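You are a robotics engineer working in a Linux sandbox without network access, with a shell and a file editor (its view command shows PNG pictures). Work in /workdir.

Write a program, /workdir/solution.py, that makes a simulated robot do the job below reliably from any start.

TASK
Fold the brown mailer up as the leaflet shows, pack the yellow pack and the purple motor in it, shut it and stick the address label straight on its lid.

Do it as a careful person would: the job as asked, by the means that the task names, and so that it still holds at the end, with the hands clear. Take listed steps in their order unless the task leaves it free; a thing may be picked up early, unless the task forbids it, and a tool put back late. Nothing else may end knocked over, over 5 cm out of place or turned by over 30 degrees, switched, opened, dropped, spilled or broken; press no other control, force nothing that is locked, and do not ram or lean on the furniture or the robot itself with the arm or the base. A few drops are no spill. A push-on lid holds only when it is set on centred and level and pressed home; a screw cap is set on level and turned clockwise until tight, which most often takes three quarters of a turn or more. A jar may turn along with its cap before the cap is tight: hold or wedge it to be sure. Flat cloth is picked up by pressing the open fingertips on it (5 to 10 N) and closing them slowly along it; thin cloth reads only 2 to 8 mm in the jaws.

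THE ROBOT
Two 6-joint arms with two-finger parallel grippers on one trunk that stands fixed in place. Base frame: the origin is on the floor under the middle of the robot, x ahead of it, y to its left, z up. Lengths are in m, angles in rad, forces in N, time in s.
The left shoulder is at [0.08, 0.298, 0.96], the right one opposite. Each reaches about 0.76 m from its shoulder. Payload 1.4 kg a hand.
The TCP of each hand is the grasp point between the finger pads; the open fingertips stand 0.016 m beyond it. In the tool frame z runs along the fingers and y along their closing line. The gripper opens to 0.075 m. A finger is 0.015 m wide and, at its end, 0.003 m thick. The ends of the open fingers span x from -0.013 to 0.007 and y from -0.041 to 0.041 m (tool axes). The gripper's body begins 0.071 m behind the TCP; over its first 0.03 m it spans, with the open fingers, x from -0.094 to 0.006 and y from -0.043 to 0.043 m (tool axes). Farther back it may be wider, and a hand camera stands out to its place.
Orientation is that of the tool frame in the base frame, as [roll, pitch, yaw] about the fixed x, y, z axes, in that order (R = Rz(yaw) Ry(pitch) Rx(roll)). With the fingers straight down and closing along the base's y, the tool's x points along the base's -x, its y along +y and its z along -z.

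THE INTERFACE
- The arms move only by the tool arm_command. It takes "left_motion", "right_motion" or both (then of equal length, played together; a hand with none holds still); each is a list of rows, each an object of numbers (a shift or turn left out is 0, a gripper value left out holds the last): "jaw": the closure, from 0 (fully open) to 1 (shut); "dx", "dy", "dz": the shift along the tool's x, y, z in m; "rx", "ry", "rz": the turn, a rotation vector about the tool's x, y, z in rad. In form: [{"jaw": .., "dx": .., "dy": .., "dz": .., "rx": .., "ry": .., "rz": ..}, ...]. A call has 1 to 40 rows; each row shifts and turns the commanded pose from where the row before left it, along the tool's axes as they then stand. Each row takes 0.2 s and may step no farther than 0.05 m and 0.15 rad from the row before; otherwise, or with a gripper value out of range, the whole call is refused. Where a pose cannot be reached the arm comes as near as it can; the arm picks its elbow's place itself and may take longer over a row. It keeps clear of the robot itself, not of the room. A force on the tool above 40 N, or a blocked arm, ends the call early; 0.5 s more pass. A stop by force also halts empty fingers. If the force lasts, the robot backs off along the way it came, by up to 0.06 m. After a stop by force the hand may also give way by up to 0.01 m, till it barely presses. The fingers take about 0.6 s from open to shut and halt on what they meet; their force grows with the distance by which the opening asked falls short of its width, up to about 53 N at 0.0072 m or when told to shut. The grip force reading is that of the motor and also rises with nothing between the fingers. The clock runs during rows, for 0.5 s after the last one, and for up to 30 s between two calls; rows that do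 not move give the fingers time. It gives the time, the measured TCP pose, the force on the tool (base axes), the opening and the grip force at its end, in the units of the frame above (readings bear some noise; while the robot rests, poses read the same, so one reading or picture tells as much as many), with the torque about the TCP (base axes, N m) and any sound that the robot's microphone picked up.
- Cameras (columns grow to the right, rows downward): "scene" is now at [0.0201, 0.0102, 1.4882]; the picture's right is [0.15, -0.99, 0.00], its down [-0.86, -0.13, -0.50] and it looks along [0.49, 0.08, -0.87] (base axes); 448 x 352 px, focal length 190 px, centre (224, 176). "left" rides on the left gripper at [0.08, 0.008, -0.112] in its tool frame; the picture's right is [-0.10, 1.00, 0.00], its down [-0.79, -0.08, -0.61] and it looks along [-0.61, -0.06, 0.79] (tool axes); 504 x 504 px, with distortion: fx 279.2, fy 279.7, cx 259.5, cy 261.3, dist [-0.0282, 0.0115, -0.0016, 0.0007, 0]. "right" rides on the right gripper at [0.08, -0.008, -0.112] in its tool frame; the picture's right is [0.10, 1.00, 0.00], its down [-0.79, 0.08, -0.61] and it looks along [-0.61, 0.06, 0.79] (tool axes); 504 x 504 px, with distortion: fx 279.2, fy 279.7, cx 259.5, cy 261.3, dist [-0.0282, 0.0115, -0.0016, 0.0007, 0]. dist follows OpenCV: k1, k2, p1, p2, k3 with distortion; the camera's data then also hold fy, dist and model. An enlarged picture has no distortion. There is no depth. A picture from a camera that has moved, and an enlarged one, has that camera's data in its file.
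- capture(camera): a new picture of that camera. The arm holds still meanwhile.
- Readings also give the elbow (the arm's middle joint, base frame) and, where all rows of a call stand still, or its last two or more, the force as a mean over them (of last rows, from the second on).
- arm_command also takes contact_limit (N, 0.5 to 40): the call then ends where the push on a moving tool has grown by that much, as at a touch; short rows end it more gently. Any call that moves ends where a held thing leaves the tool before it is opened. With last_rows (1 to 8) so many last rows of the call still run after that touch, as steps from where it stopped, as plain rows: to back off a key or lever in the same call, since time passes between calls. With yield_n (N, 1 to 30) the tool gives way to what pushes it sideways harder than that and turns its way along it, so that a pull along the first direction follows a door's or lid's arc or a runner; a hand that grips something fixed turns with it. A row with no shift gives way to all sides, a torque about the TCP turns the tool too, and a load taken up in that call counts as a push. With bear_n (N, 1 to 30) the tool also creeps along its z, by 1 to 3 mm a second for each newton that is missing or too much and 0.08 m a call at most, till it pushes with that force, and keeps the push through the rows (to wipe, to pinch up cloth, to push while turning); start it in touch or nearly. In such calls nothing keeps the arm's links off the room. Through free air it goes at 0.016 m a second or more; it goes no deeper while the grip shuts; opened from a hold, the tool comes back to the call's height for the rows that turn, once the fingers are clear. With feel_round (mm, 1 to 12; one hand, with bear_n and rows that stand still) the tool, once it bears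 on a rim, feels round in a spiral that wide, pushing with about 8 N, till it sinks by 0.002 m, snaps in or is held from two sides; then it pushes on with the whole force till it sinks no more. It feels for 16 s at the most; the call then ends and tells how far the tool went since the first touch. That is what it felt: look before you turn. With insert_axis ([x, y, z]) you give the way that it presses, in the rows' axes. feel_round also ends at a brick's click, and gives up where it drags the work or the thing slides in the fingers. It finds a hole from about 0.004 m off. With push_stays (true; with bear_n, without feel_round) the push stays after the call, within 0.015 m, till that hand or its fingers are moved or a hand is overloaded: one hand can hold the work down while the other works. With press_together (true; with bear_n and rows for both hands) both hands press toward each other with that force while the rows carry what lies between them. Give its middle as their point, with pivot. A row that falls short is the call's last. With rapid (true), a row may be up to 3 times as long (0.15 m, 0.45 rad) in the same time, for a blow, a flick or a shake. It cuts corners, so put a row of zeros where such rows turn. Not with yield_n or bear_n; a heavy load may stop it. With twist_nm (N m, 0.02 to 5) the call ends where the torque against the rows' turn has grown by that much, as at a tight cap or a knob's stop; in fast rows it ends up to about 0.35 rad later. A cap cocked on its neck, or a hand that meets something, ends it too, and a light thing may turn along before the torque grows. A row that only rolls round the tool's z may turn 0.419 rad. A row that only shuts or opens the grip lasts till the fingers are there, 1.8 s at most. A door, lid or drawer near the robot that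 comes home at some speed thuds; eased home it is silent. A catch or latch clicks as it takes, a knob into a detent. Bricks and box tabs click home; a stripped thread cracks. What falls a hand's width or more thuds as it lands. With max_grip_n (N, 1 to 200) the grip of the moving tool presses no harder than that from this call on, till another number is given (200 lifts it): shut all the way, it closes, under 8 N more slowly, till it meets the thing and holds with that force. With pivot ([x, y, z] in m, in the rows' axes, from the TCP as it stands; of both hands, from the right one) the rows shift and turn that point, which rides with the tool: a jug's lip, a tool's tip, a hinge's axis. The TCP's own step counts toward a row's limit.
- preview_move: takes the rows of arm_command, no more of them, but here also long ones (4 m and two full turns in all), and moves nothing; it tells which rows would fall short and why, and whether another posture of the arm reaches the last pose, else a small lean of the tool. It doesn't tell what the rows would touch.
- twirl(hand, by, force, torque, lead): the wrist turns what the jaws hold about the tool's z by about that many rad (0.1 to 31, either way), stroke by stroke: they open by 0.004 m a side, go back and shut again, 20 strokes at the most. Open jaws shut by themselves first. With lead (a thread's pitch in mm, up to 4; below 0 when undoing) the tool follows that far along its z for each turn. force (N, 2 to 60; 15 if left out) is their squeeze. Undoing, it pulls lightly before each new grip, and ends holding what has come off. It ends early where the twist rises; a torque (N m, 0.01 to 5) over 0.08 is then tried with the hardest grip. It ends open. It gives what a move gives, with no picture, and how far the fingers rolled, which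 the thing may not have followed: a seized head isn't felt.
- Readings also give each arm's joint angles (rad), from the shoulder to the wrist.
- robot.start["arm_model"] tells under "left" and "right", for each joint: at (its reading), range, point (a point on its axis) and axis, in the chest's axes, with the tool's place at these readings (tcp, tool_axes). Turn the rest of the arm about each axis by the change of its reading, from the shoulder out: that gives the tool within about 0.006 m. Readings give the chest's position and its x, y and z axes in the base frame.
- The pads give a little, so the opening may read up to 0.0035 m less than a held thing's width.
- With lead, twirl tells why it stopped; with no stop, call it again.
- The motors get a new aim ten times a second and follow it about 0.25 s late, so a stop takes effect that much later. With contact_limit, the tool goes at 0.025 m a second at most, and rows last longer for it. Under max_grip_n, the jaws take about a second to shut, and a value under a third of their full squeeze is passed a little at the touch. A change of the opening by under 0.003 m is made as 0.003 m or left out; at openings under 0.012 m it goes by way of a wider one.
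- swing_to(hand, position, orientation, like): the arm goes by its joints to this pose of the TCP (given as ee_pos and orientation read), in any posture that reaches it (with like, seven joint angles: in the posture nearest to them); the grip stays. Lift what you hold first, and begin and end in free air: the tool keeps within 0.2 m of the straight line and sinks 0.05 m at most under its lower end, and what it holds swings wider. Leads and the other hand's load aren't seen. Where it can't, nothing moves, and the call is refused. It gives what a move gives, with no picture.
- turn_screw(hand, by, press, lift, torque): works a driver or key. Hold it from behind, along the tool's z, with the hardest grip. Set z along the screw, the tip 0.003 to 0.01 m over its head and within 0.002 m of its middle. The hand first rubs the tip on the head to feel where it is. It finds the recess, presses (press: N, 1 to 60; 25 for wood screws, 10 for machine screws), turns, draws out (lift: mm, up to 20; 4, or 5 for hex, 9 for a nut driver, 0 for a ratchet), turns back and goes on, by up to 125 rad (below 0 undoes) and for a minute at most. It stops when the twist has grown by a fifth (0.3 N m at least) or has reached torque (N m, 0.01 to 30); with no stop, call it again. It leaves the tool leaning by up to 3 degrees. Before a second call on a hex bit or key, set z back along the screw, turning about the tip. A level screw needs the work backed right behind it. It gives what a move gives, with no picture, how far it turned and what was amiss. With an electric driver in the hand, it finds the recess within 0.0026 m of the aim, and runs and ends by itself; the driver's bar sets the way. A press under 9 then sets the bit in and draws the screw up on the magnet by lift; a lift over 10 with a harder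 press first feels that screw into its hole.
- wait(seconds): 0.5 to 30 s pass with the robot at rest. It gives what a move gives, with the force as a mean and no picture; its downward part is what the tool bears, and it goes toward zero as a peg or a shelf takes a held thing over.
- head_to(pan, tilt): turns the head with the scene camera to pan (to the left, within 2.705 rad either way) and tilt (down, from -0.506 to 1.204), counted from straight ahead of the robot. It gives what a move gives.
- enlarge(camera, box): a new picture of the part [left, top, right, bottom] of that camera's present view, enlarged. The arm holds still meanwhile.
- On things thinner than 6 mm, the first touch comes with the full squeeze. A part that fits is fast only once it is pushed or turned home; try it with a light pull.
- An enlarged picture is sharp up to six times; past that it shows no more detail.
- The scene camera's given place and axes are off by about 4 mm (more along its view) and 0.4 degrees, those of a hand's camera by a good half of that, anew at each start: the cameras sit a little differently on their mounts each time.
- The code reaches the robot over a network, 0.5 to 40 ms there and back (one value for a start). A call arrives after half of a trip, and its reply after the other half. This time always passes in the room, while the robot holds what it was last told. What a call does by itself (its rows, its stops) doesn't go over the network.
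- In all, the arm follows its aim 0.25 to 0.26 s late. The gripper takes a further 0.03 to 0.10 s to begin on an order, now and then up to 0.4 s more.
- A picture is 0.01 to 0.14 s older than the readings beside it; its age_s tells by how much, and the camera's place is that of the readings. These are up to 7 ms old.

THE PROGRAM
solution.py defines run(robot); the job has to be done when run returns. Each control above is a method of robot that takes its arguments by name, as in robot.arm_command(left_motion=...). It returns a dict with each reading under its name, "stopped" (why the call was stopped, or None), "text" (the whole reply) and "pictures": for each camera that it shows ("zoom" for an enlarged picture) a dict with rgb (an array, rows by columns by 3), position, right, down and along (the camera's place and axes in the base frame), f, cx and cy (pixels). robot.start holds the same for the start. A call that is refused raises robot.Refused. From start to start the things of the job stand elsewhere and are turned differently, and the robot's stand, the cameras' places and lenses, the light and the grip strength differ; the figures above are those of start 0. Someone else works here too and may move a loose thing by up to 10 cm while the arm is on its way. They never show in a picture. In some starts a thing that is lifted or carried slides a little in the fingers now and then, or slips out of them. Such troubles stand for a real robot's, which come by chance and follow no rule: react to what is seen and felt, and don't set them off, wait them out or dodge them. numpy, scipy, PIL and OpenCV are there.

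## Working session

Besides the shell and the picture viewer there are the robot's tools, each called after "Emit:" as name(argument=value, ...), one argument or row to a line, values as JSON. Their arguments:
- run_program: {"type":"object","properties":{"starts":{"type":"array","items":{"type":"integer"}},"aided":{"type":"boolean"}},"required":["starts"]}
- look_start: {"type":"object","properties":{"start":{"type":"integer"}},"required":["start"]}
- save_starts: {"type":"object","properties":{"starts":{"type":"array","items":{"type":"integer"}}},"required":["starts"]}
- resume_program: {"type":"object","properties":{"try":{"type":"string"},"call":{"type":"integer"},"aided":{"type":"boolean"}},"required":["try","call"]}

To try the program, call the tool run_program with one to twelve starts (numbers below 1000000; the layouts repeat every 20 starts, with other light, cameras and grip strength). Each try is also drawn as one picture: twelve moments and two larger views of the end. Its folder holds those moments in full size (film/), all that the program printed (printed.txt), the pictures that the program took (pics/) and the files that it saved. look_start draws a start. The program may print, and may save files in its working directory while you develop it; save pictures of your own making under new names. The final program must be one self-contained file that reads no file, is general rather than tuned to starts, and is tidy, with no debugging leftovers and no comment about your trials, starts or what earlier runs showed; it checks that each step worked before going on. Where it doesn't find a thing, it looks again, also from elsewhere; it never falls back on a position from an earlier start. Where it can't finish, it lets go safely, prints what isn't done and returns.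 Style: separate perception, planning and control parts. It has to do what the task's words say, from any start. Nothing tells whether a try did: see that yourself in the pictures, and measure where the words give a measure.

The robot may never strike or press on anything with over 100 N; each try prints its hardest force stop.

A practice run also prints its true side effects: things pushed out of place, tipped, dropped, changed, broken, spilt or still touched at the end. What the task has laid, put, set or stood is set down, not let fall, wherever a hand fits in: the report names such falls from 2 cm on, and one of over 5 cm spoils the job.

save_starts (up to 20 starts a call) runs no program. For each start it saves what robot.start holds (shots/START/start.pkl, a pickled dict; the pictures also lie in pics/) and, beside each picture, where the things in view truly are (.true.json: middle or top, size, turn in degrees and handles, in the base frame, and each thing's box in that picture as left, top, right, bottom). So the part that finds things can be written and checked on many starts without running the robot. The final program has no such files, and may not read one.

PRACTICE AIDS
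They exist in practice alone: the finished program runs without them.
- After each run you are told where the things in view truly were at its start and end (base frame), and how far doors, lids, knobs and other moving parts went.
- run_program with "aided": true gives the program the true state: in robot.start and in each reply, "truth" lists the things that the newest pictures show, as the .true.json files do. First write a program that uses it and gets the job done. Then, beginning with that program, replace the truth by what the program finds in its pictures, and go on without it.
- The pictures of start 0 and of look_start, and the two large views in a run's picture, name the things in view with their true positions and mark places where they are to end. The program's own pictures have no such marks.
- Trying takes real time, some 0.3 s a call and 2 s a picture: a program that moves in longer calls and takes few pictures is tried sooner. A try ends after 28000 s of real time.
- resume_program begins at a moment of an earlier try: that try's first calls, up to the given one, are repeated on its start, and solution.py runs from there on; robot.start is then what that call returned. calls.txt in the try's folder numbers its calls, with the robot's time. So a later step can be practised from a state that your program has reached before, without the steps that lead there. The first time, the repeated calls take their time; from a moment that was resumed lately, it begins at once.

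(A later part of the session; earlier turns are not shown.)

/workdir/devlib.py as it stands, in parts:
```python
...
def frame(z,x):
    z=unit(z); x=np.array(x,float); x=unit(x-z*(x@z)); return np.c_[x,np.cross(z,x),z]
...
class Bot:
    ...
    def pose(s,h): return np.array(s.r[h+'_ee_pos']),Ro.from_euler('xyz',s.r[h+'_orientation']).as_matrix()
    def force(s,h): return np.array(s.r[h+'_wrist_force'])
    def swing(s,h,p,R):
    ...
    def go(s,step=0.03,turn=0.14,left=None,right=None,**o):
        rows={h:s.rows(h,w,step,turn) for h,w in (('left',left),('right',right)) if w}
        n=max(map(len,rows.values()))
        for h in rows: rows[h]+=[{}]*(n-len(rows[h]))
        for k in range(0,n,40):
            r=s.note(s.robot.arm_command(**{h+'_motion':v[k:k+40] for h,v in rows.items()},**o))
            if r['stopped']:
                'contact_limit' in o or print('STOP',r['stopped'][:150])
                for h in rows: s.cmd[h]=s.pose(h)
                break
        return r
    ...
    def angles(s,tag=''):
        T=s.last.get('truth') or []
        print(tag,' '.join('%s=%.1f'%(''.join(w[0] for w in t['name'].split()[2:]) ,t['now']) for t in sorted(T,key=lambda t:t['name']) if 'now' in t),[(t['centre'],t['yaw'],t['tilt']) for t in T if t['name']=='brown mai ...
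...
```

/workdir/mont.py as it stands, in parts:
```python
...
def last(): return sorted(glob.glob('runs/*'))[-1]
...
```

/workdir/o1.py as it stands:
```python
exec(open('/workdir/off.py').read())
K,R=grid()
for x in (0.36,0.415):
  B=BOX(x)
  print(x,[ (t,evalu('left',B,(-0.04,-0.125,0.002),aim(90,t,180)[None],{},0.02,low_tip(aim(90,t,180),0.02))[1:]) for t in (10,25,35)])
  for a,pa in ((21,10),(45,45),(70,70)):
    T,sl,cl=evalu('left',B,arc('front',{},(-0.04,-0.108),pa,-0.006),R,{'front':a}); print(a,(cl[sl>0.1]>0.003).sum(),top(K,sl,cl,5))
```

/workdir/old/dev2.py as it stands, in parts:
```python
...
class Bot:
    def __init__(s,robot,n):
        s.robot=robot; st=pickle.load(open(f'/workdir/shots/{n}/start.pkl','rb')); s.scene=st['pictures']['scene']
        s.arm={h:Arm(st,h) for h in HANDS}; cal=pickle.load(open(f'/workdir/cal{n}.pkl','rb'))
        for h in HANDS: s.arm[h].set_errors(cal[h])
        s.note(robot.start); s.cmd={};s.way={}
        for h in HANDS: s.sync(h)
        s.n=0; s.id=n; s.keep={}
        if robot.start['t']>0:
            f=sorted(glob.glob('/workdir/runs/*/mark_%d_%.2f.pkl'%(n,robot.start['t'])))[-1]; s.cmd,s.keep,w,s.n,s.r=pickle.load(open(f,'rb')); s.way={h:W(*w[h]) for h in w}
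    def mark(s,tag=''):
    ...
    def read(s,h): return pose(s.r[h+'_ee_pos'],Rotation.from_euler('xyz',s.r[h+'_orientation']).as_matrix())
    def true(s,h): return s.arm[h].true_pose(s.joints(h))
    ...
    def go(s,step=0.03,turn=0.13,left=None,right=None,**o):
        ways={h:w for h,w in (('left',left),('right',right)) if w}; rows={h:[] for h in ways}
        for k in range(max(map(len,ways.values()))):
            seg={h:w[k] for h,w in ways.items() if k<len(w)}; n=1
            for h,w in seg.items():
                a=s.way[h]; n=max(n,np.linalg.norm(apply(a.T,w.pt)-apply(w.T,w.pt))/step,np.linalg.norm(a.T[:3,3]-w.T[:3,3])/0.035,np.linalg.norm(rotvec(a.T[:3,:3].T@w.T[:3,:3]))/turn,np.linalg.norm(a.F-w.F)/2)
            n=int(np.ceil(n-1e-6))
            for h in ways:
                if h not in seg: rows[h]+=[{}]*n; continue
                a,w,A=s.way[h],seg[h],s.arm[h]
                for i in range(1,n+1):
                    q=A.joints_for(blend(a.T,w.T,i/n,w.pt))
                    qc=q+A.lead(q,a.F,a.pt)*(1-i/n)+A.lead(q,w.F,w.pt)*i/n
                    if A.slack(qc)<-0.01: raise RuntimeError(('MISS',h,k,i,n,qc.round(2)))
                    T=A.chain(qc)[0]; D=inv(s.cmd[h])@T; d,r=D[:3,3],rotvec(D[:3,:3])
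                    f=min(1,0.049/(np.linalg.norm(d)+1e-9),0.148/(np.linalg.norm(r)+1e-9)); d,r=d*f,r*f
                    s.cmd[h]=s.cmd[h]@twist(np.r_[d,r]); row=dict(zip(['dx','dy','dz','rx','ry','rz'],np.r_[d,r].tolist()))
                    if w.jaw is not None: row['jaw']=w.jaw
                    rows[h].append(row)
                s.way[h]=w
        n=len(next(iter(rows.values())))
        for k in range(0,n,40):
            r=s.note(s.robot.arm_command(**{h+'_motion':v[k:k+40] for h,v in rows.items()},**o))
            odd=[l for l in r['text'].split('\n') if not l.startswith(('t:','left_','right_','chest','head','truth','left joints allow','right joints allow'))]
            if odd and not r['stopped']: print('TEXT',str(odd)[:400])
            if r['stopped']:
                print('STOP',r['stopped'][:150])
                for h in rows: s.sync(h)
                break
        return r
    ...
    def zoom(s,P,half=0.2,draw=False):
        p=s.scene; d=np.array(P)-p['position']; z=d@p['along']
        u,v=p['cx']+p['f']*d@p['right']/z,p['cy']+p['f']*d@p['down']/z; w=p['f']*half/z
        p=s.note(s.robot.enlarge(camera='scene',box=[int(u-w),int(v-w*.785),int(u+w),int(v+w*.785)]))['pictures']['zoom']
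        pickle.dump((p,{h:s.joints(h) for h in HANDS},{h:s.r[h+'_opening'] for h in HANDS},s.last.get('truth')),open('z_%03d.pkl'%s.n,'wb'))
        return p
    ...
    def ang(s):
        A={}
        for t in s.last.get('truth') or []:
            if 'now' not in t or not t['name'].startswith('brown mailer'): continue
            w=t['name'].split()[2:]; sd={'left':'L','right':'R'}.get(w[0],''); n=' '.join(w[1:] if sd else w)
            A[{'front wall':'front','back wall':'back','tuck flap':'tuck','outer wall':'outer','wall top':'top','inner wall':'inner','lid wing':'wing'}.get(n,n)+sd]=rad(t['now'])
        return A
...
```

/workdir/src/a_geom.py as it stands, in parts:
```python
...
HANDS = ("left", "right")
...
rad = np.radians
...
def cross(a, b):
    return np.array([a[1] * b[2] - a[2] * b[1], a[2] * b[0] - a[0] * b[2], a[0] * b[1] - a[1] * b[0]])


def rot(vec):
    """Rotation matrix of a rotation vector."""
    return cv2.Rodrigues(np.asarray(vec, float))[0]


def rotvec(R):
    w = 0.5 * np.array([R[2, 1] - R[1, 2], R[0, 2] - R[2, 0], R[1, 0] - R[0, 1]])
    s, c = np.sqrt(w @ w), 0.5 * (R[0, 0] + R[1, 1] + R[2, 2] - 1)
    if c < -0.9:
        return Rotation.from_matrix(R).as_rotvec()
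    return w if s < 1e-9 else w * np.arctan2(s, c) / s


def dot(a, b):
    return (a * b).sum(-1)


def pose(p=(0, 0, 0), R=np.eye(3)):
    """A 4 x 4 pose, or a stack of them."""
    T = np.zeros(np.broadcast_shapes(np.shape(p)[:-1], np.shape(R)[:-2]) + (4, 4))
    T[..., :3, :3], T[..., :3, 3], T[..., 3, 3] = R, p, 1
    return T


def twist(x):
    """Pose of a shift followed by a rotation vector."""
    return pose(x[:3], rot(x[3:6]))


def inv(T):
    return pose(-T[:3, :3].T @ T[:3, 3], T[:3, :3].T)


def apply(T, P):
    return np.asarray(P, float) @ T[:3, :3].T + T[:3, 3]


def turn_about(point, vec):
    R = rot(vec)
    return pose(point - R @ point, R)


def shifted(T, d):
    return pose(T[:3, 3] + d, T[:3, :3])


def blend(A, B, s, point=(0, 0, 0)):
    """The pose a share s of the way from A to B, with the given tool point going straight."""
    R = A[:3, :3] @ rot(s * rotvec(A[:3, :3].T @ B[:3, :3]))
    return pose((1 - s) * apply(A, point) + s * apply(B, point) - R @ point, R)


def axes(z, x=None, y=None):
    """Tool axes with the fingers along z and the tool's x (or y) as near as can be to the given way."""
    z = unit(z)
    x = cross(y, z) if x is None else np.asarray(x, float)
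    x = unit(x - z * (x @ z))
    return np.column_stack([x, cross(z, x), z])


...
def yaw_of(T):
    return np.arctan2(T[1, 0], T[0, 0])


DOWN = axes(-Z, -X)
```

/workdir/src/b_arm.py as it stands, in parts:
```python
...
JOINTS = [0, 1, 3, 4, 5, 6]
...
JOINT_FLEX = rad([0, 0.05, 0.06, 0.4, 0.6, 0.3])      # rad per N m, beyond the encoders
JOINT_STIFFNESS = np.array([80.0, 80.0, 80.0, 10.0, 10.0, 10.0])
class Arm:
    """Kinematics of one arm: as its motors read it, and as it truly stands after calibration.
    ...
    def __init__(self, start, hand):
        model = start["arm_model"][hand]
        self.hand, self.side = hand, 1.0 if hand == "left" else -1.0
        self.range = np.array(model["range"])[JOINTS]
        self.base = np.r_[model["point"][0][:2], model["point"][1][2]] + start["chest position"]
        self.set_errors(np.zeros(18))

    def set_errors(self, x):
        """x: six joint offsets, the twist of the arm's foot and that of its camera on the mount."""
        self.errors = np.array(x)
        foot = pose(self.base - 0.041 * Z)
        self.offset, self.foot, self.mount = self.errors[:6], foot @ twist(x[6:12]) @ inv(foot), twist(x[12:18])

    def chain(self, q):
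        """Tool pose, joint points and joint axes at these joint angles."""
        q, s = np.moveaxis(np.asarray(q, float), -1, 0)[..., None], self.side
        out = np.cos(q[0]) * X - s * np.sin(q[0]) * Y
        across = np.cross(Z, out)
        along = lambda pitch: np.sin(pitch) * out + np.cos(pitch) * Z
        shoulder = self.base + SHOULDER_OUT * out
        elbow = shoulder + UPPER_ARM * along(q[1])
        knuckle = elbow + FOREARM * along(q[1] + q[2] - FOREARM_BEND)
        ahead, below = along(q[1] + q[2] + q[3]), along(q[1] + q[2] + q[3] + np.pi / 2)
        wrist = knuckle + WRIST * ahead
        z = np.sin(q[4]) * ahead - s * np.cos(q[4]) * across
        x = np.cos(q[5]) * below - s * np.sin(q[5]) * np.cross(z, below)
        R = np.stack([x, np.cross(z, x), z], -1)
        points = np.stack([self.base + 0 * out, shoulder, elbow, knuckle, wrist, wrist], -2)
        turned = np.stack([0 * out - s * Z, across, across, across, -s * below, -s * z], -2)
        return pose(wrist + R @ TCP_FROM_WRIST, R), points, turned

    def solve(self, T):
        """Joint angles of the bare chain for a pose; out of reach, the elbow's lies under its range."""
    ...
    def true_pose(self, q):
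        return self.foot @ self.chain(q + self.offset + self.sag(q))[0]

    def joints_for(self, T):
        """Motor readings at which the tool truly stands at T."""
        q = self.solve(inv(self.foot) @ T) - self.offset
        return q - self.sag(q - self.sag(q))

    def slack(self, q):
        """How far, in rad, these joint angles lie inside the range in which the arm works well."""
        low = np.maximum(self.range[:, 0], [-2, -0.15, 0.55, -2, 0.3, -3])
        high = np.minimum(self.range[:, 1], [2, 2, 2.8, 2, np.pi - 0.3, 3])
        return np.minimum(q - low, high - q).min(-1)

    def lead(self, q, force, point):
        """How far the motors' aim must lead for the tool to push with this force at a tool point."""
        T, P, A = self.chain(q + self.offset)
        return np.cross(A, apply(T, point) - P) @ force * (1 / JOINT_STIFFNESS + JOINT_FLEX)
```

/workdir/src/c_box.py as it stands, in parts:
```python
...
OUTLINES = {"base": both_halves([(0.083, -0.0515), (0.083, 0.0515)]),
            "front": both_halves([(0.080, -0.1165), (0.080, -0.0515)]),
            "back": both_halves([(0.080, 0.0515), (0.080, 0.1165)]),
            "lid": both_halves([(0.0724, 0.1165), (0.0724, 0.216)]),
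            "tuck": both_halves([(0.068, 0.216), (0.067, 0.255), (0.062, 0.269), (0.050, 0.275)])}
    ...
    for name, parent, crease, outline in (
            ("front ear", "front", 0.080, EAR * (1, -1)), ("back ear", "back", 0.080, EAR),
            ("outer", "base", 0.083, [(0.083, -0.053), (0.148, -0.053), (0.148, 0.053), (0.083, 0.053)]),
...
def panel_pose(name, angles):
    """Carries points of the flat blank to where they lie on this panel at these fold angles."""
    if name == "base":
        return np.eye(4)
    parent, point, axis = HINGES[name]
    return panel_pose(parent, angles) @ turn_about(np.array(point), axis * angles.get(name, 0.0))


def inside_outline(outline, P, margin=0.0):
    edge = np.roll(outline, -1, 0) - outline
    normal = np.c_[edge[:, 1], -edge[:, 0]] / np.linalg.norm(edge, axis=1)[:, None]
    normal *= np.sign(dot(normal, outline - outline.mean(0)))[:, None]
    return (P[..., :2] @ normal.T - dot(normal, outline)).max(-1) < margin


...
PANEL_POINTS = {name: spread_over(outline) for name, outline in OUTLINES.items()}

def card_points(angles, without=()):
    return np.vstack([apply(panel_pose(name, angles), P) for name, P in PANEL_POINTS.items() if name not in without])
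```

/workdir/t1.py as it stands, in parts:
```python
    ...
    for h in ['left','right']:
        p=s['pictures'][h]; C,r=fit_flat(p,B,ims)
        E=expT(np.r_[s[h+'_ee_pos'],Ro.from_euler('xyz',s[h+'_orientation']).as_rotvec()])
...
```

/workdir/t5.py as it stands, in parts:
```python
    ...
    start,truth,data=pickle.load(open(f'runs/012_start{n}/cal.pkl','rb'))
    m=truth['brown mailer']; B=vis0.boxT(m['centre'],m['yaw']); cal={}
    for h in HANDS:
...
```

```bash
cd /workdir && python3 - <<'E'
s=open('src/a_geom.py').read()
s=s.replace('''    """Rotation matrix of a rotation vector."""
    return cv2.Rodrigues(np.asarray(vec, float))[0]
''','''    """Rotation matrix of a rotation vector, or of a stack of them."""
    vec = np.asarray(vec, float)
    return cv2.Rodrigues(vec)[0] if vec.ndim == 1 else Rotation.from_rotvec(vec).as_matrix()
''')
s=s.replace('''    return pose(-T[:3, :3].T @ T[:3, 3], T[:3, :3].T)
''','''    R = np.swapaxes(T[..., :3, :3], -1, -2)
    return pose(-turned(R, T[..., :3, 3]), R)
''')
s=s.replace('''def pose(p''','''def vec(x, y, z):
    return np.stack(np.broadcast_arrays(x, y, z), -1).astype(float)


def turned(R, v):
    return (R @ np.asarray(v, float)[..., None])[..., 0]


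def pose(p''')
s=s.replace('''    return np.asarray(P, float) @ T[:3, :3].T + T[:3, 3]
''','''    """Points carried by a pose; a stack of poses gives a stack of point sets."""
    P = np.asarray(P, float)
    if P.ndim == 1:
        return T[..., :3, :3] @ P + T[..., :3, 3]
    return P @ np.swapaxes(T[..., :3, :3], -1, -2) + T[..., None, :3, 3]
''')
s=s.replace("def rot(vec):","def rot(turn):").replace("vec = np.asarray(vec, float)\n    return cv2.Rodrigues(vec)[0] if vec.ndim == 1 else Rotation.from_rotvec(vec).as_matrix()","turn = np.asarray(turn, float)\n    return cv2.Rodrigues(turn)[0] if turn.ndim == 1 else Rotation.from_rotvec(turn).as_matrix()")
s=s.replace("def turn_about(point, vec):\n    R = rot(vec)","def turn_about(point, turn):\n    R = rot(turn)")
s=s.replace("return pose(T[:3, 3] + d, T[:3, :3])","return pose(T[..., :3, 3] + d, T[..., :3, :3])")
s=s.replace('''DOWN = axes(-Z, -X)
''','''def sin(degrees):
    return np.sin(rad(degrees))


def cos(degrees):
    return np.cos(rad(degrees))


def aim(heading, tilt, roll):
    """Tool axes, fingers down: the tool's x toward `roll`, then the tips swung toward `heading` (degrees)."""
    upright = np.stack([vec(cos(roll), sin(roll), 0), vec(sin(roll), -cos(roll), 0), vec(0, 0, -1 + 0 * roll)], -1)
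    return rot(vec(sin(heading) * rad(tilt), -cos(heading) * rad(tilt), 0)) @ upright


DOWN = aim(0, 0, 180)
''')
open('src/a_geom.py','w').write(s)
s=open('src/b_arm.py').read()
s=s.replace("turned = np.stack([0","spins = np.stack([0").replace("R), points, turned","R), points, spins")
s=s.replace("        return np.cross(A, apply(T, point) - P) @ force * (1 / JOINT_STIFFNESS + JOINT_FLEX)","""        reach = (turned(T[..., :3, :3], point) + T[..., :3, 3])[..., None, :] - P
        return turned(np.cross(A, reach), force) * (1 / JOINT_STIFFNESS + JOINT_FLEX)""")
open('src/b_arm.py','w').write(s)
s=open('src/c_box.py').read()
s=s.replace('axis * angles.get(name, 0.0))','axis * rad(angles.get(name, 0.0)))').replace("at these fold angles.","at these fold angles (degrees).")
s=s[:s.index('def card_points')].rstrip()+'\n'
open('src/c_box.py','w').write(s)
E
cat > src/d_clear.py <<'E'


# ======================================================================================
# Planning: room for the arms
# ======================================================================================
TIP = np.array([-0.003, 0, 0.016])
FULL_OPENING, FINGER_END, FINGER_LENGTH, FINGER_SPREAD, FINGER_WEDGE = 0.075, 0.003, 0.087, 0.93, 0.30
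WRIST_RADIUS = 0.036
PLENTY = 0.03


def hand_room(P, opening, tips_may_touch=True):
    """Room between points (in the tool frame) and the hand."""
    P = P.astype(np.float32)
    x, y, s = P[..., 0], np.abs(P[..., 1]), 0.016 - P[..., 2]
    across = y - np.float32(opening / 2)
    finger = np.maximum(np.maximum(np.maximum(-s, s - FINGER_LENGTH), x - 0.007),
                        np.maximum((-0.013 - FINGER_SPREAD * s - x) * 0.73,
                                   np.maximum((across - FINGER_END - FINGER_WEDGE * s) * 0.96, -across)))
    if tips_may_touch:
        finger += np.clip(0.014 - 0.3 * s, 0, 0.014) * (1 + np.maximum(finger, 0) / 0.004)
    body = np.maximum(np.maximum(np.abs(x + 0.044) - 0.05, y - 0.044), np.abs(s - 0.102) - 0.015)
    housing = np.maximum(np.hypot(x + 0.044, y) - 0.032, np.abs(s - 0.16) - 0.05)
    camera = np.sqrt((x - 0.082) ** 2 + y * y + (s - 0.132) ** 2) - 0.026
    stalk = np.maximum(np.hypot(y, s - 0.136) - 0.012, np.abs(x - 0.03) - 0.05)
    return np.minimum(np.minimum(finger, body), np.minimum(np.minimum(housing, camera), stalk))


def finger_corners(opening, s):
    """The outer corners of both fingers, s behind their ends."""
    return [(0.007 - k * (0.02 + FINGER_SPREAD * s), sign * (opening / 2 + FINGER_END + FINGER_WEDGE * s), 0.016 - s)
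            for k in (0, 1) for sign in (-1, 1)]


def hand_points(opening):
    """Points on the surface of a hand, in the tool frame."""
    P = [p for s in (0, 0.02, 0.04, 0.06, 0.08) for p in finger_corners(opening, s)]
    P += [(x, y, z) for x in (-0.094, -0.044, 0.006) for y in (-0.044, 0, 0.044) for z in (-0.071, -0.101)]
    P += [(0.032 * cos(a) - 0.044, 0.032 * sin(a), z) for a in range(0, 360, 60) for z in (-0.13, -0.17)]
    P += [(0.082 + 0.017 * a, 0.02 * b, -0.116 + 0.017 * c) for a in (-1, 1) for b in (-1, 1) for c in (-1, 1)]
    return np.array(P + [(0.02, 0, -0.12), (0.05, 0, -0.12)])


class Limb:
    """An arm and its hand at a stack of joint angles."""

    def __init__(self, arm, q, opening):
        self.q, self.opening = q, opening
        T, P, A = arm.chain(q + arm.offset)
        self.T = arm.foot @ T
        elbow, knuckle, wrist, motor = P[..., 2, :], P[..., 3, :], P[..., 4, :], arm.side * A[..., 4, :]
        self.balls = apply(arm.foot, np.stack(
            [wrist, wrist + 0.05 * motor, (wrist + knuckle) / 2 + 0.04 * motor] +
            [knuckle + share * (elbow - knuckle) for share in (0, 0.25, 0.5, 0.75, 1)], -2))
        self.points = apply(self.T, hand_points(opening))

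    def room_to_points(self, P, tips_may_touch=True):
        if not len(P):
            return np.full(len(self.q), PLENTY)
        balls = self.balls[:, :5]
        apart = dot(balls, balls)[..., None] - 2 * balls @ P.T + dot(P, P)
        return np.minimum(hand_room(apply(inv(self.T), P), self.opening, tips_may_touch).min(-1),
                          np.sqrt(np.abs(apart.min((1, 2)))) - WRIST_RADIUS)

    def room_to_floor(self, z):
        tips = np.clip(0.02 - 0.4 * (TIP[2] - hand_points(self.opening)[:, 2]), 0, 1)
        return np.minimum((self.points[..., 2] + tips).min(-1), self.balls[..., 2].min(-1) - WRIST_RADIUS) - z

    def room_to_trunk(self):
        away = lambda P: np.hypot(np.maximum(P[..., 0] - 0.175, 0), np.maximum(P[..., 2] - 0.865, 0)).min(-1)
        return np.minimum(away(self.points), away(self.balls) - WRIST_RADIUS)

    def room_to_limb(self, other):
        apart = self.balls[:, :, None] - other.balls[:, None]
        room = np.sqrt(dot(apart, apart).min((1, 2))) - 2 * WRIST_RADIUS
        for a, b in ((self, other), (other, self)):
            into = inv(a.T)
            room = np.minimum(room, np.minimum(hand_room(apply(into, b.points), a.opening, False).min(-1),
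                                               hand_room(apply(into, b.balls), a.opening, False).min(-1) - WRIST_RADIUS))
        return room - 0.004

    def pierces(self, panel, outline):
        """Whether a finger goes through the panel that lies at this pose."""
        into = inv(panel) @ self.T
        a, b = (apply(into, finger_corners(self.opening, s)) for s in (0.012, FINGER_LENGTH))
        share = a[..., 2] / (a[..., 2] - b[..., 2] + 1e-12)
        return ((share > 0) & (share < 1) & inside_outline(outline, a + share[..., None] * (b - a), -0.002)).any(-1)


def block_points(T, size, gap=0.016):
    """Points on the sides and the top of a block whose middle is at pose T."""
    grid = np.stack(np.meshgrid(*[np.linspace(-0.5, 0.5, int(s / gap) + 2) for s in size]), -1).reshape(-1, 3)
    return apply(T, grid[(np.abs(grid[:, :2]).max(1) > 0.499) | (grid[:, 2] > 0.499)] * size)


class Scene:
    """What is known of the workplace: the mailer's pose and fold angles, and the blocks around it."""

    def __init__(self, box, angles=None, blocks=None):
        self.box, self.angles, self.blocks = box, dict(angles or {}), dict(blocks or {})

    def but(self, **angles):
        return Scene(self.box, {**self.angles, **angles}, self.blocks)

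    def panel(self, name):
        return self.box @ panel_pose(name, self.angles)

    def room(self, limb, touched=(), tips_may_touch=True):
        """Room of a limb to all but the other arm; the fingers may lie against the touched things."""
        room = np.minimum(limb.room_to_floor(self.box[2, 3]), limb.room_to_trunk())
        near, apart = [np.zeros((0, 3))], [np.zeros((0, 3))]
        for name, P in PANEL_POINTS.items():
            panel = self.panel(name)
            P = apply(panel, P)
            P = P[P[:, 2] > self.box[2, 3] + 0.004]
            (near if name in touched else apart).append(P)
            if len(P) and name not in touched:
                room = np.where(limb.pierces(panel, OUTLINES[name]), np.minimum(room, -0.005), room)
        apart += [block_points(*block) for name, block in self.blocks.items() if name not in touched]
        room = np.minimum(room, limb.room_to_points(np.vstack(apart), tips_may_touch))
        return np.minimum(room, limb.room_to_points(np.vstack(near)) + 0.012)
E
cat > src/e_plan.py <<'E'


# ======================================================================================
# Planning: hand poses for a piece of work, and routes between them
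# ======================================================================================
class Way:
    """A place for a point of the tool, the tool's axes, the jaws' opening and the push, in the base frame."""

    def __init__(self, T, opening=0.0, point=TIP, force=(0, 0, 0)):
        self.T, self.opening, self.point, self.force = T, opening, np.asarray(point, float), np.asarray(force, float)

    def pushing(self, force):
        return Way(self.T, self.opening, self.point, force)

    def opened(self, opening):
        return Way(self.T, opening, self.point, self.force)

    def moved(self, shift):
        return Way(shifted(self.T, shift), self.opening, self.point)

    def backed(self, distance):
        return self.moved(-distance * self.T[..., :3, 2])


def way(frame, place, R, opening=0.0, point=TIP, force=(0, 0, 0)):
    """A Way that is given in another frame."""
    return Way(frame @ pose(np.asarray(place) - turned(R, point), R), opening, point, turned(frame[:3, :3], force))


class Stage:
    """One moment of a piece of work: the scene then, the hands' ways and what their fingers touch."""

    def __init__(self, scene, ways, touched=()):
        self.scene, self.ways, self.touched = scene, ways, touched


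def leeway(arms, stages, count):
    """For each of `count` candidates, the least room (m) that the arms have during these stages."""
    least, joints, checked = np.full(count, PLENTY), {}, set()
    for stage in stages:
        for hand, w in stage.ways.items():
            if w not in joints:
                arm = arms[hand]
                q = np.broadcast_to(arm.solve(inv(arm.foot) @ w.T) - arm.offset, (count, 6))
                joints[w] = [q, q + arm.lead(q, w.force, w.point)] if w.force.any() else [q]
                least = np.minimum(least, 0.06 * np.min([arm.slack(q) for q in joints[w]], 0))
    total = least.copy()
    for stage in stages:
        alive = np.flatnonzero(least >= min(-0.004, np.sort(least)[-min(count, 30)]))
        limbs = {hand: [Limb(arms[hand], q[alive], w.opening) for q in joints[w]] for hand, w in stage.ways.items()}
        room = [stage.scene.room(limb[0], stage.touched) for limb in limbs.values()]
        room += [limb[-1].room_to_trunk() for limb in limbs.values()]
        if len(limbs) == 2:
            room += [limbs["left"][k].room_to_limb(limbs["right"][k]) for k in (0, -1)]
        room = np.minimum(np.min(room, 0), PLENTY)
        least[alive] = np.minimum(least[alive], room)
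        total[alive] += room
    return least, total / (len(stages) + 1)


def choose(arms, stages_of, ranges, liked=None, rounds=4, count=300):
    """The values in these ranges at which the stages leave the arms the most room, and that room."""
    rng = np.random.default_rng(0)
    low, high = np.array(list(ranges.values()), float).T
    values = rng.uniform(low, high, (2 * count, len(low)))
    for turn in range(rounds):
        given = dict(zip(ranges, values.T))
        least, mean = leeway(arms, stages_of(**given), len(values))
        merit = np.minimum(least, 0.015) + 0.2 * mean + (liked(**given) if liked else 0)
        best = np.argsort(-merit)[:12]
        found = dict(zip(ranges, values[best[0]])), least[best[0]]
        step = rng.normal(size=(count, len(low))) * (high - low) * 0.12 * 0.6 ** turn
        values = np.vstack([values[best], np.clip(values[rng.choice(best, count)] + step, low, high)])
    return found


JOINT_REACH = np.array([0.45, 0.45, 0.4, 0.3, 0.22, 0.15])     # m of hand travel per rad, roughly


def joint_line(a, b, step=0.025):
    return np.linspace(a, b, int(np.linalg.norm((b - a) * JOINT_REACH) / step) + 2)


def route(arm, scene, start, goal, opening, other, load=None):
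    """Joint angles that lead from start to goal clear of the scene and the other limb, or None."""
    def room(q):
        limb = Limb(arm, q, opening)
        least = np.minimum(scene.room(limb, tips_may_touch=False), limb.room_to_limb(other))
        return np.minimum(least, limb.points[..., 2].min(-1) - scene.box[2, 3] - (load or 0))

    ends = room(np.array([start, goal]))

    def free(q):
        wanted = 0.02
        for end, there in zip((start, goal), ends):
            wanted = np.minimum(wanted, there - 0.002 + 0.12 * np.linalg.norm((q - end) * JOINT_REACH, axis=1))
        return room(q) >= wanted

    def joined(a, b):
        return free(joint_line(a, b)).all()

    if joined(start, goal):
        return [goal]
    rng = np.random.default_rng(0)
    trees = [[[start]], [[goal]]]
    for spread in (0.08, 0.12, 0.16, 0.2, 0.25, 0.3):
        vias = start + rng.uniform(size=(400, 1)) * (goal - start) + rng.normal(size=(400, 6)) * spread / JOINT_REACH / 2
        vias = vias[arm.slack(vias) > 0.05]
        vias = vias[free(vias)]
        detour = sum(np.linalg.norm((vias - end) * JOINT_REACH, axis=1) for end in (start, goal))
        for via in vias[np.argsort(detour)][:25]:
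            paths = []
            for tree in trees:
                nearest = sorted(tree[1:], key=lambda path: np.linalg.norm((path[-1] - via) * JOINT_REACH))[:2]
                paths.append(next((path + [via] for path in tree[:1] + nearest if joined(path[-1], via)), None))
                tree += [paths[-1]] if paths[-1] else []
            if all(paths):
                return paths[0][1:] + paths[1][-2::-1]
    return None
E
cat > src/f_ctrl.py <<'E'


# ======================================================================================
# Control: moving the hands
# ======================================================================================
class Trouble(Exception):
    """A step did not go as planned."""


class Hands:
    """Turns ways into the robot's rows, allowing for the arms' errors and softness."""

    def __init__(self, robot, arms):
        self.robot, self.arms, self.reading = robot, arms, robot.start
        self.commanded, self.way, self.bias = {}, {}, {}
        for hand in HANDS:
            self.take_as_it_stands(hand, self.opening(hand))

    def call(self, control, **arguments):
        reply = getattr(self.robot, control)(**arguments)
        if "left_ee_pos" in reply:
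            self.reading = reply
        return reply

    def joints(self, hand):
        return np.array(self.reading[hand + "_joint angles"])[JOINTS]

    def opening(self, hand):
        return float(self.reading[hand + "_opening"])

    def pose(self, hand):
        return self.arms[hand].true_pose(self.joints(hand))

    def limb(self, hand):
        return Limb(self.arms[hand], self.joints(hand)[None], self.opening(hand))

    def miss(self, hand):
        """From where the tool's working point should be to where it is."""
        w = self.way[hand]
        return apply(self.pose(hand), w.point) - apply(w.T, w.point)

    def take_as_it_stands(self, hand, opening):
        turn = Rotation.from_euler("xyz", self.reading[hand + "_orientation"]).as_matrix()
        self.commanded[hand] = pose(self.reading[hand + "_ee_pos"], turn)
        self.way[hand], self.bias[hand] = Way(self.pose(hand), opening), np.zeros(3)

    def _row(self, hand, q, opening):
        if self.arms[hand].slack(q) < -0.05:
            raise Trouble(f"the {hand} hand cannot reach")
        step = inv(self.commanded[hand]) @ self.arms[hand].chain(q)[0]
        step = np.r_[step[:3, 3], rotvec(step[:3, :3])]
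        step *= min(1, 0.049 / (np.linalg.norm(step[:3]) + 1e-9), 0.148 / (np.linalg.norm(step[3:]) + 1e-9))
        self.commanded[hand] = self.commanded[hand] @ twist(step)
        return dict(zip(("dx", "dy", "dz", "rx", "ry", "rz"), step.tolist()),
                    jaw=float(np.clip(1 - opening / FULL_OPENING, 0, 1)))

    def _play(self, rows, **options):
        count = max(map(len, rows.values()))
        for first in range(0, count, 40):
            reply = self.call("arm_command", **options, **{
                hand + "_motion": (own + [{}] * count)[first:min(first + 40, count)] for hand, own in rows.items()})
            if reply["stopped"] or "out of reach" in reply["text"]:
                for hand in rows:
                    self.take_as_it_stands(hand, self.way[hand].opening)
                raise Trouble(reply["stopped"] or reply["text"].split("out of reach")[1][:150])

    def go(self, ways, step=0.03, **options):
        """Takes each hand through its list of ways; the hands pass their n-th ways together."""
        rows = {hand: [] for hand in ways}
        before = dict(self.commanded), dict(self.way)
        try:
            for k in range(max(map(len, ways.values()))):
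                legs = {hand: (self.way[hand], own[k]) for hand, own in ways.items() if k < len(own)}
                count = max(self._rows_needed(a, b, step) for a, b in legs.values())
                for hand, (a, b) in legs.items():
                    arm = self.arms[hand]
                    for share in np.arange(1, count + 1) / count:
                        q = arm.joints_for(shifted(blend(a.T, b.T, share, b.point), self.bias[hand]))
                        lead = (1 - share) * arm.lead(q, a.force, a.point) + share * arm.lead(q, b.force, b.point)
                        rows[hand].append(self._row(hand, q + lead, b.opening))
                    self.way[hand] = b
        except Trouble:
            self.commanded, self.way = before
            raise
        self._play(rows, **options)

    @staticmethod
    def _rows_needed(a, b, step):
        return int(np.ceil(max(0.5, np.linalg.norm(apply(a.T, b.point) - apply(b.T, b.point)) / step,
                               np.linalg.norm(a.T[:3, 3] - b.T[:3, 3]) / 0.035, np.linalg.norm(a.force - b.force) / 3,
                               np.linalg.norm(rotvec(a.T[:3, :3].T @ b.T[:3, :3])) / 0.12,
                               abs(a.opening - b.opening) / 0.02) - 1e-6))

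    def settle(self, hand, within=0.001):
        """In free air: aims past the way by what the joints' friction leaves."""
        for _ in range(3):
            miss = self.miss(hand)
            if np.linalg.norm(miss) < within or np.linalg.norm(self.bias[hand]) > 0.008:
                return
            self.bias[hand] = self.bias[hand] - np.clip(miss, -0.004, 0.004)
            self.go({hand: [self.way[hand]]})

    def travel(self, hand, goal, scene, load=None):
        """Takes a hand to a way through free air."""
        arm, other = self.arms[hand], self.limb(HANDS[hand == "left"])
        q = arm.solve(self.commanded[hand])
        path = route(arm, scene, q, arm.joints_for(goal.T), goal.opening, other, load)
        if path is None:
            raise Trouble(f"no free route for the {hand} hand")
        rows = []
        for via in path:
            line = np.linspace(q, via, 200)
            T = arm.chain(line)[0]
            steps = inv(T[:-1]) @ T[1:]
            length = np.r_[0, np.cumsum(np.maximum(np.linalg.norm(steps[:, :3, 3], axis=1) / 0.045,
                                                   Rotation.from_matrix(steps[:, :3, :3]).magnitude() / 0.14))]
            for share in np.interp(np.linspace(0, length[-1], int(length[-1]) + 2), length, np.linspace(0, 1, 200))[1:]:
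                rows.append(self._row(hand, q + share * (via - q), goal.opening))
            q = via
        self.way[hand], self.bias[hand] = goal, np.zeros(3)
        self._play({hand: rows + [self._row(hand, q, goal.opening)]})
E
cat > dev.py <<'E'
import pickle,time,os,glob,json
for f in sorted(glob.glob('/workdir/src/[a-z]_*.py')): exec(compile(open(f).read(),f,'exec'))
np.set_printoptions(precision=4,suppress=True,linewidth=200)
deg=np.degrees
def cached_arms(n):
    st=pickle.load(open(f'/workdir/shots/{n}/start.pkl','rb')); A={h:Arm(st,h) for h in HANDS}
    if os.path.exists(f'/workdir/cal{n}.pkl'):
        cal=pickle.load(open(f'/workdir/cal{n}.pkl','rb'))
        for h in HANDS: A[h].set_errors(cal[h])
    return st,A
def from_truth(truth,S=None):
    S=Scene(np.eye(4)) if S is None else Scene(S.box,S.angles,S.blocks)
    for t in truth or []:
        nm=t['name']
        if nm=='brown mailer': S.box=pose([t['centre'][0],t['centre'][1],0.7505],rot(Z*rad(t['yaw']))); S.tilt=t['tilt']; S.z=t['centre'][2]
        elif nm in('yellow pack','purple motor'): S.blocks[nm.split()[1]]=(pose(t['centre'],rot(Z*rad(t['yaw']))),np.array(t['size']))
        elif nm=='address label' and 'feeder' not in S.blocks: S.blocks['feeder']=(pose([t['centre'][0]+0.031,t['centre'][1],0.787]),np.array([0.142,0.12,0.076]))
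        elif 'now' in t and nm.startswith('brown mailer'):
            w=nm.split()[2:]; sd={'left':'L','right':'R'}.get(w[0],''); n=' '.join(w[1:] if sd else w)
            S.angles[{'front wall':'front','back wall':'back','tuck flap':'tuck','outer wall':'outer','wall top':'top','inner wall':'inner','lid wing':'wing'}.get(n,n).replace(' ','_')+sd]=t['now']
    return S
def start_scene(n):
    S=None
    for f in glob.glob(f'/workdir/shots/{n}/pics/*.true.json'):
        d=json.load(open(f)); S=from_truth(d if isinstance(d,list) else d.get('things',d),S)
    return S
def fmt(d): return ' '.join('%s=%.3g'%kv for kv in d.items())
class Bot(Hands):
    def __init__(s,robot,n):
        st,A=cached_arms(n); s.cam=st['pictures']['scene']; s.n=0; s.id=n; s.S=start_scene(n); s.keep={}
        Hands.__init__(s,robot,A)
        if robot.start['t']>0:
            f=sorted(glob.glob('/workdir/runs/*/mark_%d_%.2f.pkl'%(n,robot.start['t'])))[-1]; s.commanded,s.bias,s.keep,w,s.n,s.reading,S=pickle.load(open(f,'rb')); s.way={h:Way(*w[h]) for h in w}; s.S=Scene(*S)
    def call(s,c,**a):
        r=Hands.call(s,c,**a); s.n+=1; s.last=r; s.S=from_truth(r.get('truth'),s.S)
        odd=[l for l in r['text'].split('\n') if not l.startswith(('t:','left_','right_','chest','head','truth','left joints allow','right joints allow'))]
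        if odd and c=='arm_command': print('TEXT',str(odd)[:250])
        return r
    def mark(s,tag=''):
        print('MARK',tag,s.n,'t=%.0f'%s.reading['t']); pickle.dump((s.commanded,s.bias,s.keep,{h:(w.T,w.opening,w.point,w.force) for h,w in s.way.items()},s.n,{k:v for k,v in s.reading.items() if k!='pictures'},(s.S.box,s.S.angles,s.S.blocks)),open('mark_%d_%.2f.pkl'%(s.id,s.reading['t']),'wb'))
    def sh(s,h):
        R=s.S.box[:3,:3]; return '%s err%s F%s'%(h[0],np.round(1000*s.miss(h)@R).astype(int).tolist(),np.round(s.reading[h+'_wrist_force']@R).astype(int).tolist())
    def st(s,tag='',only=None,hands=()):
        A=s.S.angles; B=s.S.box
        print(tag,' '.join('%s=%.0f'%(k.replace('front_ear','fe').replace('back_ear','be'),A[k]) for k in sorted(A) if (any(o in k for o in only.split()) if only else abs(A[k])>1.5)),'| %.0f %.0f %.1f t%s'%(B[0,3]*1000,B[1,3]*1000,deg(yaw_of(B)),getattr(s.S,'tilt','')),*[s.sh(h) for h in hands])
    def zoom(s,P=None,half=0.25):
        P=s.S.box[:3,3]+[0.03,0,0.03] if P is None else P
        p=s.cam; d=np.array(P)-p['position']; z=d@p['along']
        u,v=p['cx']+p['f']*d@p['right']/z,p['cy']+p['f']*d@p['down']/z; w=p['f']*half/z
        p=s.call('enlarge',camera='scene',box=[int(u-w),int(v-w*.785),int(u+w),int(v+w*.785)])['pictures']['zoom']
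        pickle.dump((p,{h:s.joints(h) for h in HANDS},{h:s.opening(h) for h in HANDS},s.last.get('truth')),open('z_%03d.pkl'%s.n,'wb'))
        return p
    def cap(s,c):
        p=s.call('capture',camera=c)['pictures'][c]
        pickle.dump((p,{h:s.joints(h) for h in HANDS},{h:s.opening(h) for h in HANDS},s.last.get('truth')),open('c_%03d_%s.pkl'%(s.n,c),'wb'))
        return p
    def wait(s,t): s.call('wait',seconds=t)
    def park(s,h,S=None):
        s.travel(h,Way(pose([0.3,np.clip(s.S.box[1,3]+s.arms[h].side*0.36,-0.55,0.55),0.95],DOWN),s.way[h].opening),S or s.S)
E
sed -i 's/front ear/front_ear/g; s/back ear/back_ear/g' src/c_box.py; mv off.py old/off1.py; mv o1.py o2.py t1.py t6.py devlib.py old/; grep -l devlib *.py; head -5 t5.py
```

```text
exec(open('dev.py').read())
import vis0
for n in [3,9]:
    start,truth,data=pickle.load(open(f'runs/012_start{n}/cal.pkl','rb'))
    m=truth['brown mailer']; B=vis0.boxT(m['centre'],m['yaw']); cal={}
```

```bash
cd /workdir && cat > exp.py <<'E'
exec(open('/workdir/dev.py').read())
def support(R,n,opening=0.0):
    return 0.01*np.abs(dot(R[...,0],n))+(opening/2+FINGER_END)*np.abs(dot(R[...,1],n))
def hold_way(S,u,v,heading,tilt,roll,force=0,opening=0.0,side=(0,0,0)):
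    R=aim(heading,tilt,roll)
    return way(S.box,vec(u,v,CARD/2+support(R,Z,opening)),R,opening,force=np.array(side)-force*Z)
def pad(R,opening):
    return vec(-0.003,-np.sign(R[...,2,1])*opening/2,0.016)
E
cat > o3.py <<'E'
exec(open('exp.py').read())
st,A=cached_arms(3); S=start_scene(3); print(S.blocks.keys())
def stages(u,tilt,hu,hv,hh,ht,hr):
    R=aim(90,tilt,180+0*u); out=[]; H=hold_way(S,hu,hv,hh,ht,hr,12)
    for a in (0,40,80):
        out.append(Stage(S.but(front=a),{'left':way(S.box,vec(u,-0.0515-0.065*cos(a),0.065*sin(a)),R,0.03,pad(R,0.03)),'right':H},['front']))
    return out
for t in (8,15,25):
    t0=time.time(); r=choose(A,stages,dict(u=(-0.06,0.04),tilt=(t,t),hu=(-0.04,0.07),hv=(-0.01,0.03),hh=(120,270),ht=(0,45),hr=(-170,70)),liked=lambda u,hu,**k:-0.1*abs(u-hu)); print(fmt(r[0]),r[1],time.time()-t0)
E
python3 o3.py
```

```text
dict_keys(['pack', 'motor', 'feeder'])
u=-0.0294 tilt=8 hu=-0.0123 hv=0.0293 hh=221 ht=30.5 hr=-163 0.019582480697120097 0.23618364334106445
u=0.0299 tilt=15 hu=0.0362 hv=0.00935 hh=214 ht=35.9 hr=-170 0.015124410713959424 0.23426270484924316
u=0.0314 tilt=25 hu=0.0313 hv=0.03 hh=191 ht=41.4 hr=-73.4 0.018732145214778062 0.25536227226257324
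```

```bash
cd /workdir && cat > solution.py <<'E'
exec(open('/workdir/exp.py').read())
def run(robot):
    b=Bot(robot,3); S=b.S; op=0.03; u=-0.03
    def W(tilt,a,N=0,T=0,out=0,up=0,down=0):
        R=aim(90,tilt,180); r=0.065+out
        return way(b.S.box,vec(u,-0.0515-r*cos(a),r*sin(a)-0.0015+0.003*sin(tilt)+up),R,op,pad(R,op),[0,N*cos(a)+T*sin(a),-N*sin(a)+T*cos(a)-down])
    Hp=(-0.015,0.028,221,33,-163)
    b.park('left'); b.travel('right',hold_way(S,*Hp).moved([0,0,0.03]),S); b.travel('left',W(8,0,out=0.008,up=0.03),S)
    b.go({'right':[hold_way(S,*Hp).moved([0,0,0.003]),hold_way(S,*Hp,14)]}); b.zoom(); b.mark()
    for t in (6,15,25):
        for N in (3,6):
            b.go({'left':[W(t,0,out=0.008,up=0.012),W(t,0,out=0.008,up=0.002),W(t,0,out=0.007,down=3)],'right':[hold_way(S,*Hp,14)]})
            b.go({'left':[W(t,0,1,down=2),W(t,0,N+1,down=1),W(t,0,N)]},step=0.003); b.st('t%d N%d'%(t,N),'front',['left'])
            for a in (4,9):
                b.go({'left':[W(t,a,N,0.28*a)]},step=0.003); b.st('   %d'%a,'front',['left'])
            b.go({'left':[W(t,0,1),W(t,0,out=0.008,up=0.012)]},step=0.005)
    b.st()
E
```

```text
(no output)
```

Emit:
run_program(
  starts=[3],
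  aided=true,
)

```text
start 3: the program crashed; ended at 21 s after 14 calls; force stops 0; side effects: motor mailer is still touched; motor mailer front is still touched; picture: runs/028_start3/film.png
truly, at the start (base frame, m): brown mailer middle [0.415, -0.01, 0.75], turned -90.0 degrees; yellow pack middle [0.58, 0.354, 0.762], turned -41.0 degrees; brown mailer inside top [0.419, -0.01, 0.752], turned -90.0 degrees; purple motor middle [0.569, 0.187, 0.767], turned 68.0 degrees; address label middle [0.418, -0.325, 0.824], turned -90.0 degrees; brown mailer left inner wall middle [0.415, 0.177, 0.75], turned to -0.0 degrees (shut 90.0, open 0.0); brown mailer left wall top middle [0.415, 0.142, 0.75], turned to -0.0 degrees (shut 90.0, open 0.0); brown mailer right front ear middle [0.332, -0.113, 0.75], turned to -0.0 degrees (shut 90.0, open 0.0); brown mailer left front ear middle [0.332, 0.093, 0.75], turned to -0.0 degrees (shut 90.0, open 0.0); brown mailer left outer wall middle [0.415, 0.106, 0.75], turned to -0.0 degrees (shut 90.0, open 0.0); brown mailer right wall top middle [0.415, -0.162, 0.75], turned to -0.0 degrees (shut 90.0, open 0.0); brown mailer right outer wall middle [0.415, -0.126, 0.75], turned to 0.0 degrees (shut 90.0, open 0.0); brown mailer right inner wall middle [0.415, -0.197, 0.75], turned to -0.0 degrees (shut 90.0, open 0.0); brown mailer front wall middle [0.331, -0.01, 0.75], turned to 0.0 degrees (shut 90.0, open 0.0); brown mailer left back ear middle [0.498, 0.093, 0.75], turned to 0.0 degrees (shut 90.0, open 0.0); brown mailer right back ear middle [0.498, -0.113, 0.75], turned to 0.0 degrees (shut 90.0, open 0.0)
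truly, at the end (base frame, m): brown mailer middle [0.416, -0.011, 0.75], turned -90.0 degrees; yellow pack middle [0.58, 0.354, 0.762], turned -41.0 degrees; brown mailer inside top [0.42, -0.011, 0.752], turned -90.0 degrees; purple motor middle [0.569, 0.187, 0.767], turned 68.0 degrees; brown mailer front wall middle [0.332, -0.01, 0.753], turned to 5.1 degrees (shut 90.0, open 0.0); parcel board middle [0.49, -0.01, 0.744], turned -90.0 degrees; brown mailer back wall middle [0.5, -0.011, 0.75], turned to -0.0 degrees (shut 90.0, open 0.0); brown mailer left front ear middle [0.333, 0.092, 0.753], turned to 0.0 degrees (shut 90.0, open 0.0); brown mailer left back ear middle [0.498, 0.092, 0.75], turned to 0.0 degrees (shut 90.0, open 0.0); brown mailer left outer wall middle [0.416, 0.105, 0.75], turned to 0.0 degrees (shut 90.0, open 0.0); brown mailer right back ear middle [0.498, -0.113, 0.75], turned to 0.0 degrees (shut 90.0, open 0.0); brown mailer right outer wall middle [0.415, -0.127, 0.75], turned to 0.0 degrees (shut 90.0, open 0.0); brown mailer lid middle [0.582, -0.011, 0.75], turned to 0.0 degrees (shut 90.0, open 0.0); brown mailer right front ear middle [0.333, -0.113, 0.753], turned to 0.0 degrees (shut 90.0, open 0.0); brown mailer left wall top middle [0.416, 0.141, 0.75], turned to -0.0 degrees (shut 90.0, open 0.0); brown mailer left lid wing middle [0.582, 0.085, 0.75], turned to 0.0 degrees (shut 90.0, open 0.0)
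truly, parts that move: brown mailer left inner wall turns from 90 (shut) to 0 (open) degrees: -0 at the start, -0 to -0 on the way, -0 at the end; brown mailer left wall top turns from 90 (shut) to 0 (open) degrees: -0 at the start, -0 to -0 on the way, -0 at the end; brown mailer right front ear turns from 90 (shut) to 0 (open) degrees: -0 at the start, -0 to -0 on the way, 0 at the end; brown mailer left front ear turns from 90 (shut) to 0 (open) degrees: -0 at the start, -0 to -0 on the way, 0 at the end; brown mailer left outer wall turns from 90 (shut) to 0 (open) degrees: -0 at the start, -0 to -0 on the way, 0 at the end; brown mailer right wall top turns from 90 (shut) to 0 (open) degrees: -0 at the start, -0 to -0 on the way, -0 at the end; brown mailer right outer wall turns from 90 (shut) to 0 (open) degrees: 0 at the start, 0 to 0 on the way, 0 at the end; brown mailer right inner wall turns from 90 (shut) to 0 (open) degrees: -0 at the start, -0 to -0 on the way, -0 at the end
MARK  5 t=9
t6 N3 front=0 feL=0 feR=0 | 415 -10 -90.0 t0 l err[1, 2, 1] F[0, -3, -1]
   4 front=3 feL=0 feR=0 | 415 -10 -90.0 t0 l err[0, 2, -1] F[-2, -4, 0]
   9 front=7 feL=0 feR=0 | 415 -10 -90.0 t0 l err[0, 3, 0] F[1, -3, -2]
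t6 N6 front=-0 feL=0 feR=0 | 415 -10 -90.0 t0 l err[-1, 4, 1] F[2, -3, 0]
   4 front=2 feL=0 feR=0 | 415 -11 -90.0 t0 l err[0, 4, -1] F[0, -5, -1]
TEXT ['left hand out of reach, approached as far as the arm can: row 2 (row 2: the arm would meet the other arm; short by 0.004 m and 0.0 rad)']
Traceback (most recent call last):
  File "solution.py", line 15, in run
    b.go({'left':[W(t,a,N,0.28*a)]},step=0.003); b.st('   %d'%a,'front',['left'])
    ~~~~^^^^^^^^^^^^^^^^^^^^^^^^^^^^^^^^^^^^^^^
  File "/workdir/src/f_ctrl.py", line 85, in go
    self._play(rows, **options)
    ~~~~~~~~~~^^^^^^^^^^^^^^^^^
  File "/workdir/src/f_ctrl.py", line 65, in _play
    raise Trouble(reply["stopped"] or reply["text"].split("out of reach")[1][:150])
<run_path>.Trouble: , approached as far as the arm can: row 2 (row 2: the arm would meet the other arm; short by 0.004 m and 0.0 rad)
right_ee_pos: [0.4456, 0.0003, 0.768
```

```bash
cd /workdir && cat >> exp.py <<'E'
def front_way(S,a,u,t1,t2,skew,lean,load=1.0,out=0.0,op=0.024):
    share=np.clip((a-15)/60,0,1); t=t1+share*(t2-t1)
    R=rot(vec(0,-rad(lean),0))@aim(90+skew*share,t,180+skew*share)
    d=np.interp(a,[0,10,40,70,170],[0,0.001,0.005,0.01,0.014]); r=0.065-d*sin(np.minimum(a+t,90))+out; off=0.0015+d*np.maximum(cos(a+t),0)
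    n=vec(0,sin(a),cos(a)); e=vec(0,-cos(a),sin(a))
    off=off-0.01*np.abs(dot(R[...,0],n))*(1 if a<45 else -1)
    T=load*min(a/11,1)*0.2/0.06; N=load*np.interp(a,[0,25,60],[3.5,3.5,0])
    return way(S.box,vec(u,-0.0515,0)+np.asarray(r)[...,None]*e-np.asarray(off)[...,None]*n,R,op,pad(R,op),T*n-N*e)
def front_plan(A,S,hand='left'):
    other=HANDS[hand=='left']
    def stages(u,t2,skew,lean,hu,hv,hh,ht,hr):
        H=hold_way(S,hu,hv,hh,ht,hr,15)
        return [Stage(S.but(front=a),{hand:front_way(S,a,u,7,t2,skew,lean),other:H},['front']) for a in (0,15,45,90,135,175)]
    return choose(A,stages,dict(u=(-0.06,0.06),t2=(7,45),skew=(-20,20),lean=(-25,25),hu=(-0.07,0.07),hv=(0.025,0.036),hh=(120,420),ht=(0,45),hr=(-270,90)),liked=lambda u,hu,lean,skew,**k:-0.15*abs(u-hu)-5e-5*(abs(lean)+abs(skew))-0.01*(abs(u)<0.025),rounds=7)
E
cat > o3.py <<'E'
exec(open('exp.py').read())
for n in (3,4,1,12,16):
    st,A=cached_arms(n); S=start_scene(n)
    for h in HANDS:
        t0=time.time(); r=front_plan(A,S,h); print(n,h,fmt(r[0]),'%.4f %.1fs'%(r[1],time.time()-t0))
E
python3 o3.py
```

```text
3 left u=-0.0255 t2=42.6 skew=5.82 lean=23 hu=-0.0147 hv=0.0296 hh=200 ht=40 hr=-48.9 0.0153 1.0s
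3 right u=0.06 t2=9.33 skew=0.789 lean=-25 hu=0.0596 hv=0.0356 hh=337 ht=39.4 hr=-99.6 -0.0057 0.3s
4 left u=-0.0253 t2=12.9 skew=-20 lean=-5.06 hu=0.0469 hv=0.0251 hh=202 ht=44.9 hr=-66.9 0.0124 0.8s
4 right u=0.06 t2=27.5 skew=12.2 lean=-21.9 hu=0.06 hv=0.0351 hh=331 ht=25 hr=6.32 -0.0391 0.3s
1 left u=-0.0254 t2=36.8 skew=5.44 lean=9.8 hu=0.0202 hv=0.0264 hh=183 ht=45 hr=-92 0.0157 0.8s
1 right u=0.0599 t2=18.6 skew=6.53 lean=-25 hu=0.0372 hv=0.0298 hh=384 ht=36.7 hr=-97.9 0.0099 0.8s
12 left u=-0.0414 t2=27.2 skew=-3.69 lean=14.8 hu=-0.0184 hv=0.0353 hh=215 ht=39.4 hr=-62.1 0.0177 0.8s
12 right u=0.06 t2=25.9 skew=10.3 lean=-25 hu=0.06 hv=0.0345 hh=293 ht=24.5 hr=-1.27 -0.0221 0.3s
16 left u=0.0471 t2=41.3 skew=-17.7 lean=12.6 hu=0.0612 hv=0.0357 hh=176 ht=43.6 hr=-43.4 0.0133 0.7s
16 right u=0.06 t2=20.7 skew=12.3 lean=-21.2 hu=0.0601 hv=0.0356 hh=338 ht=31.4 hr=23.5 -0.0262 0.2s
```

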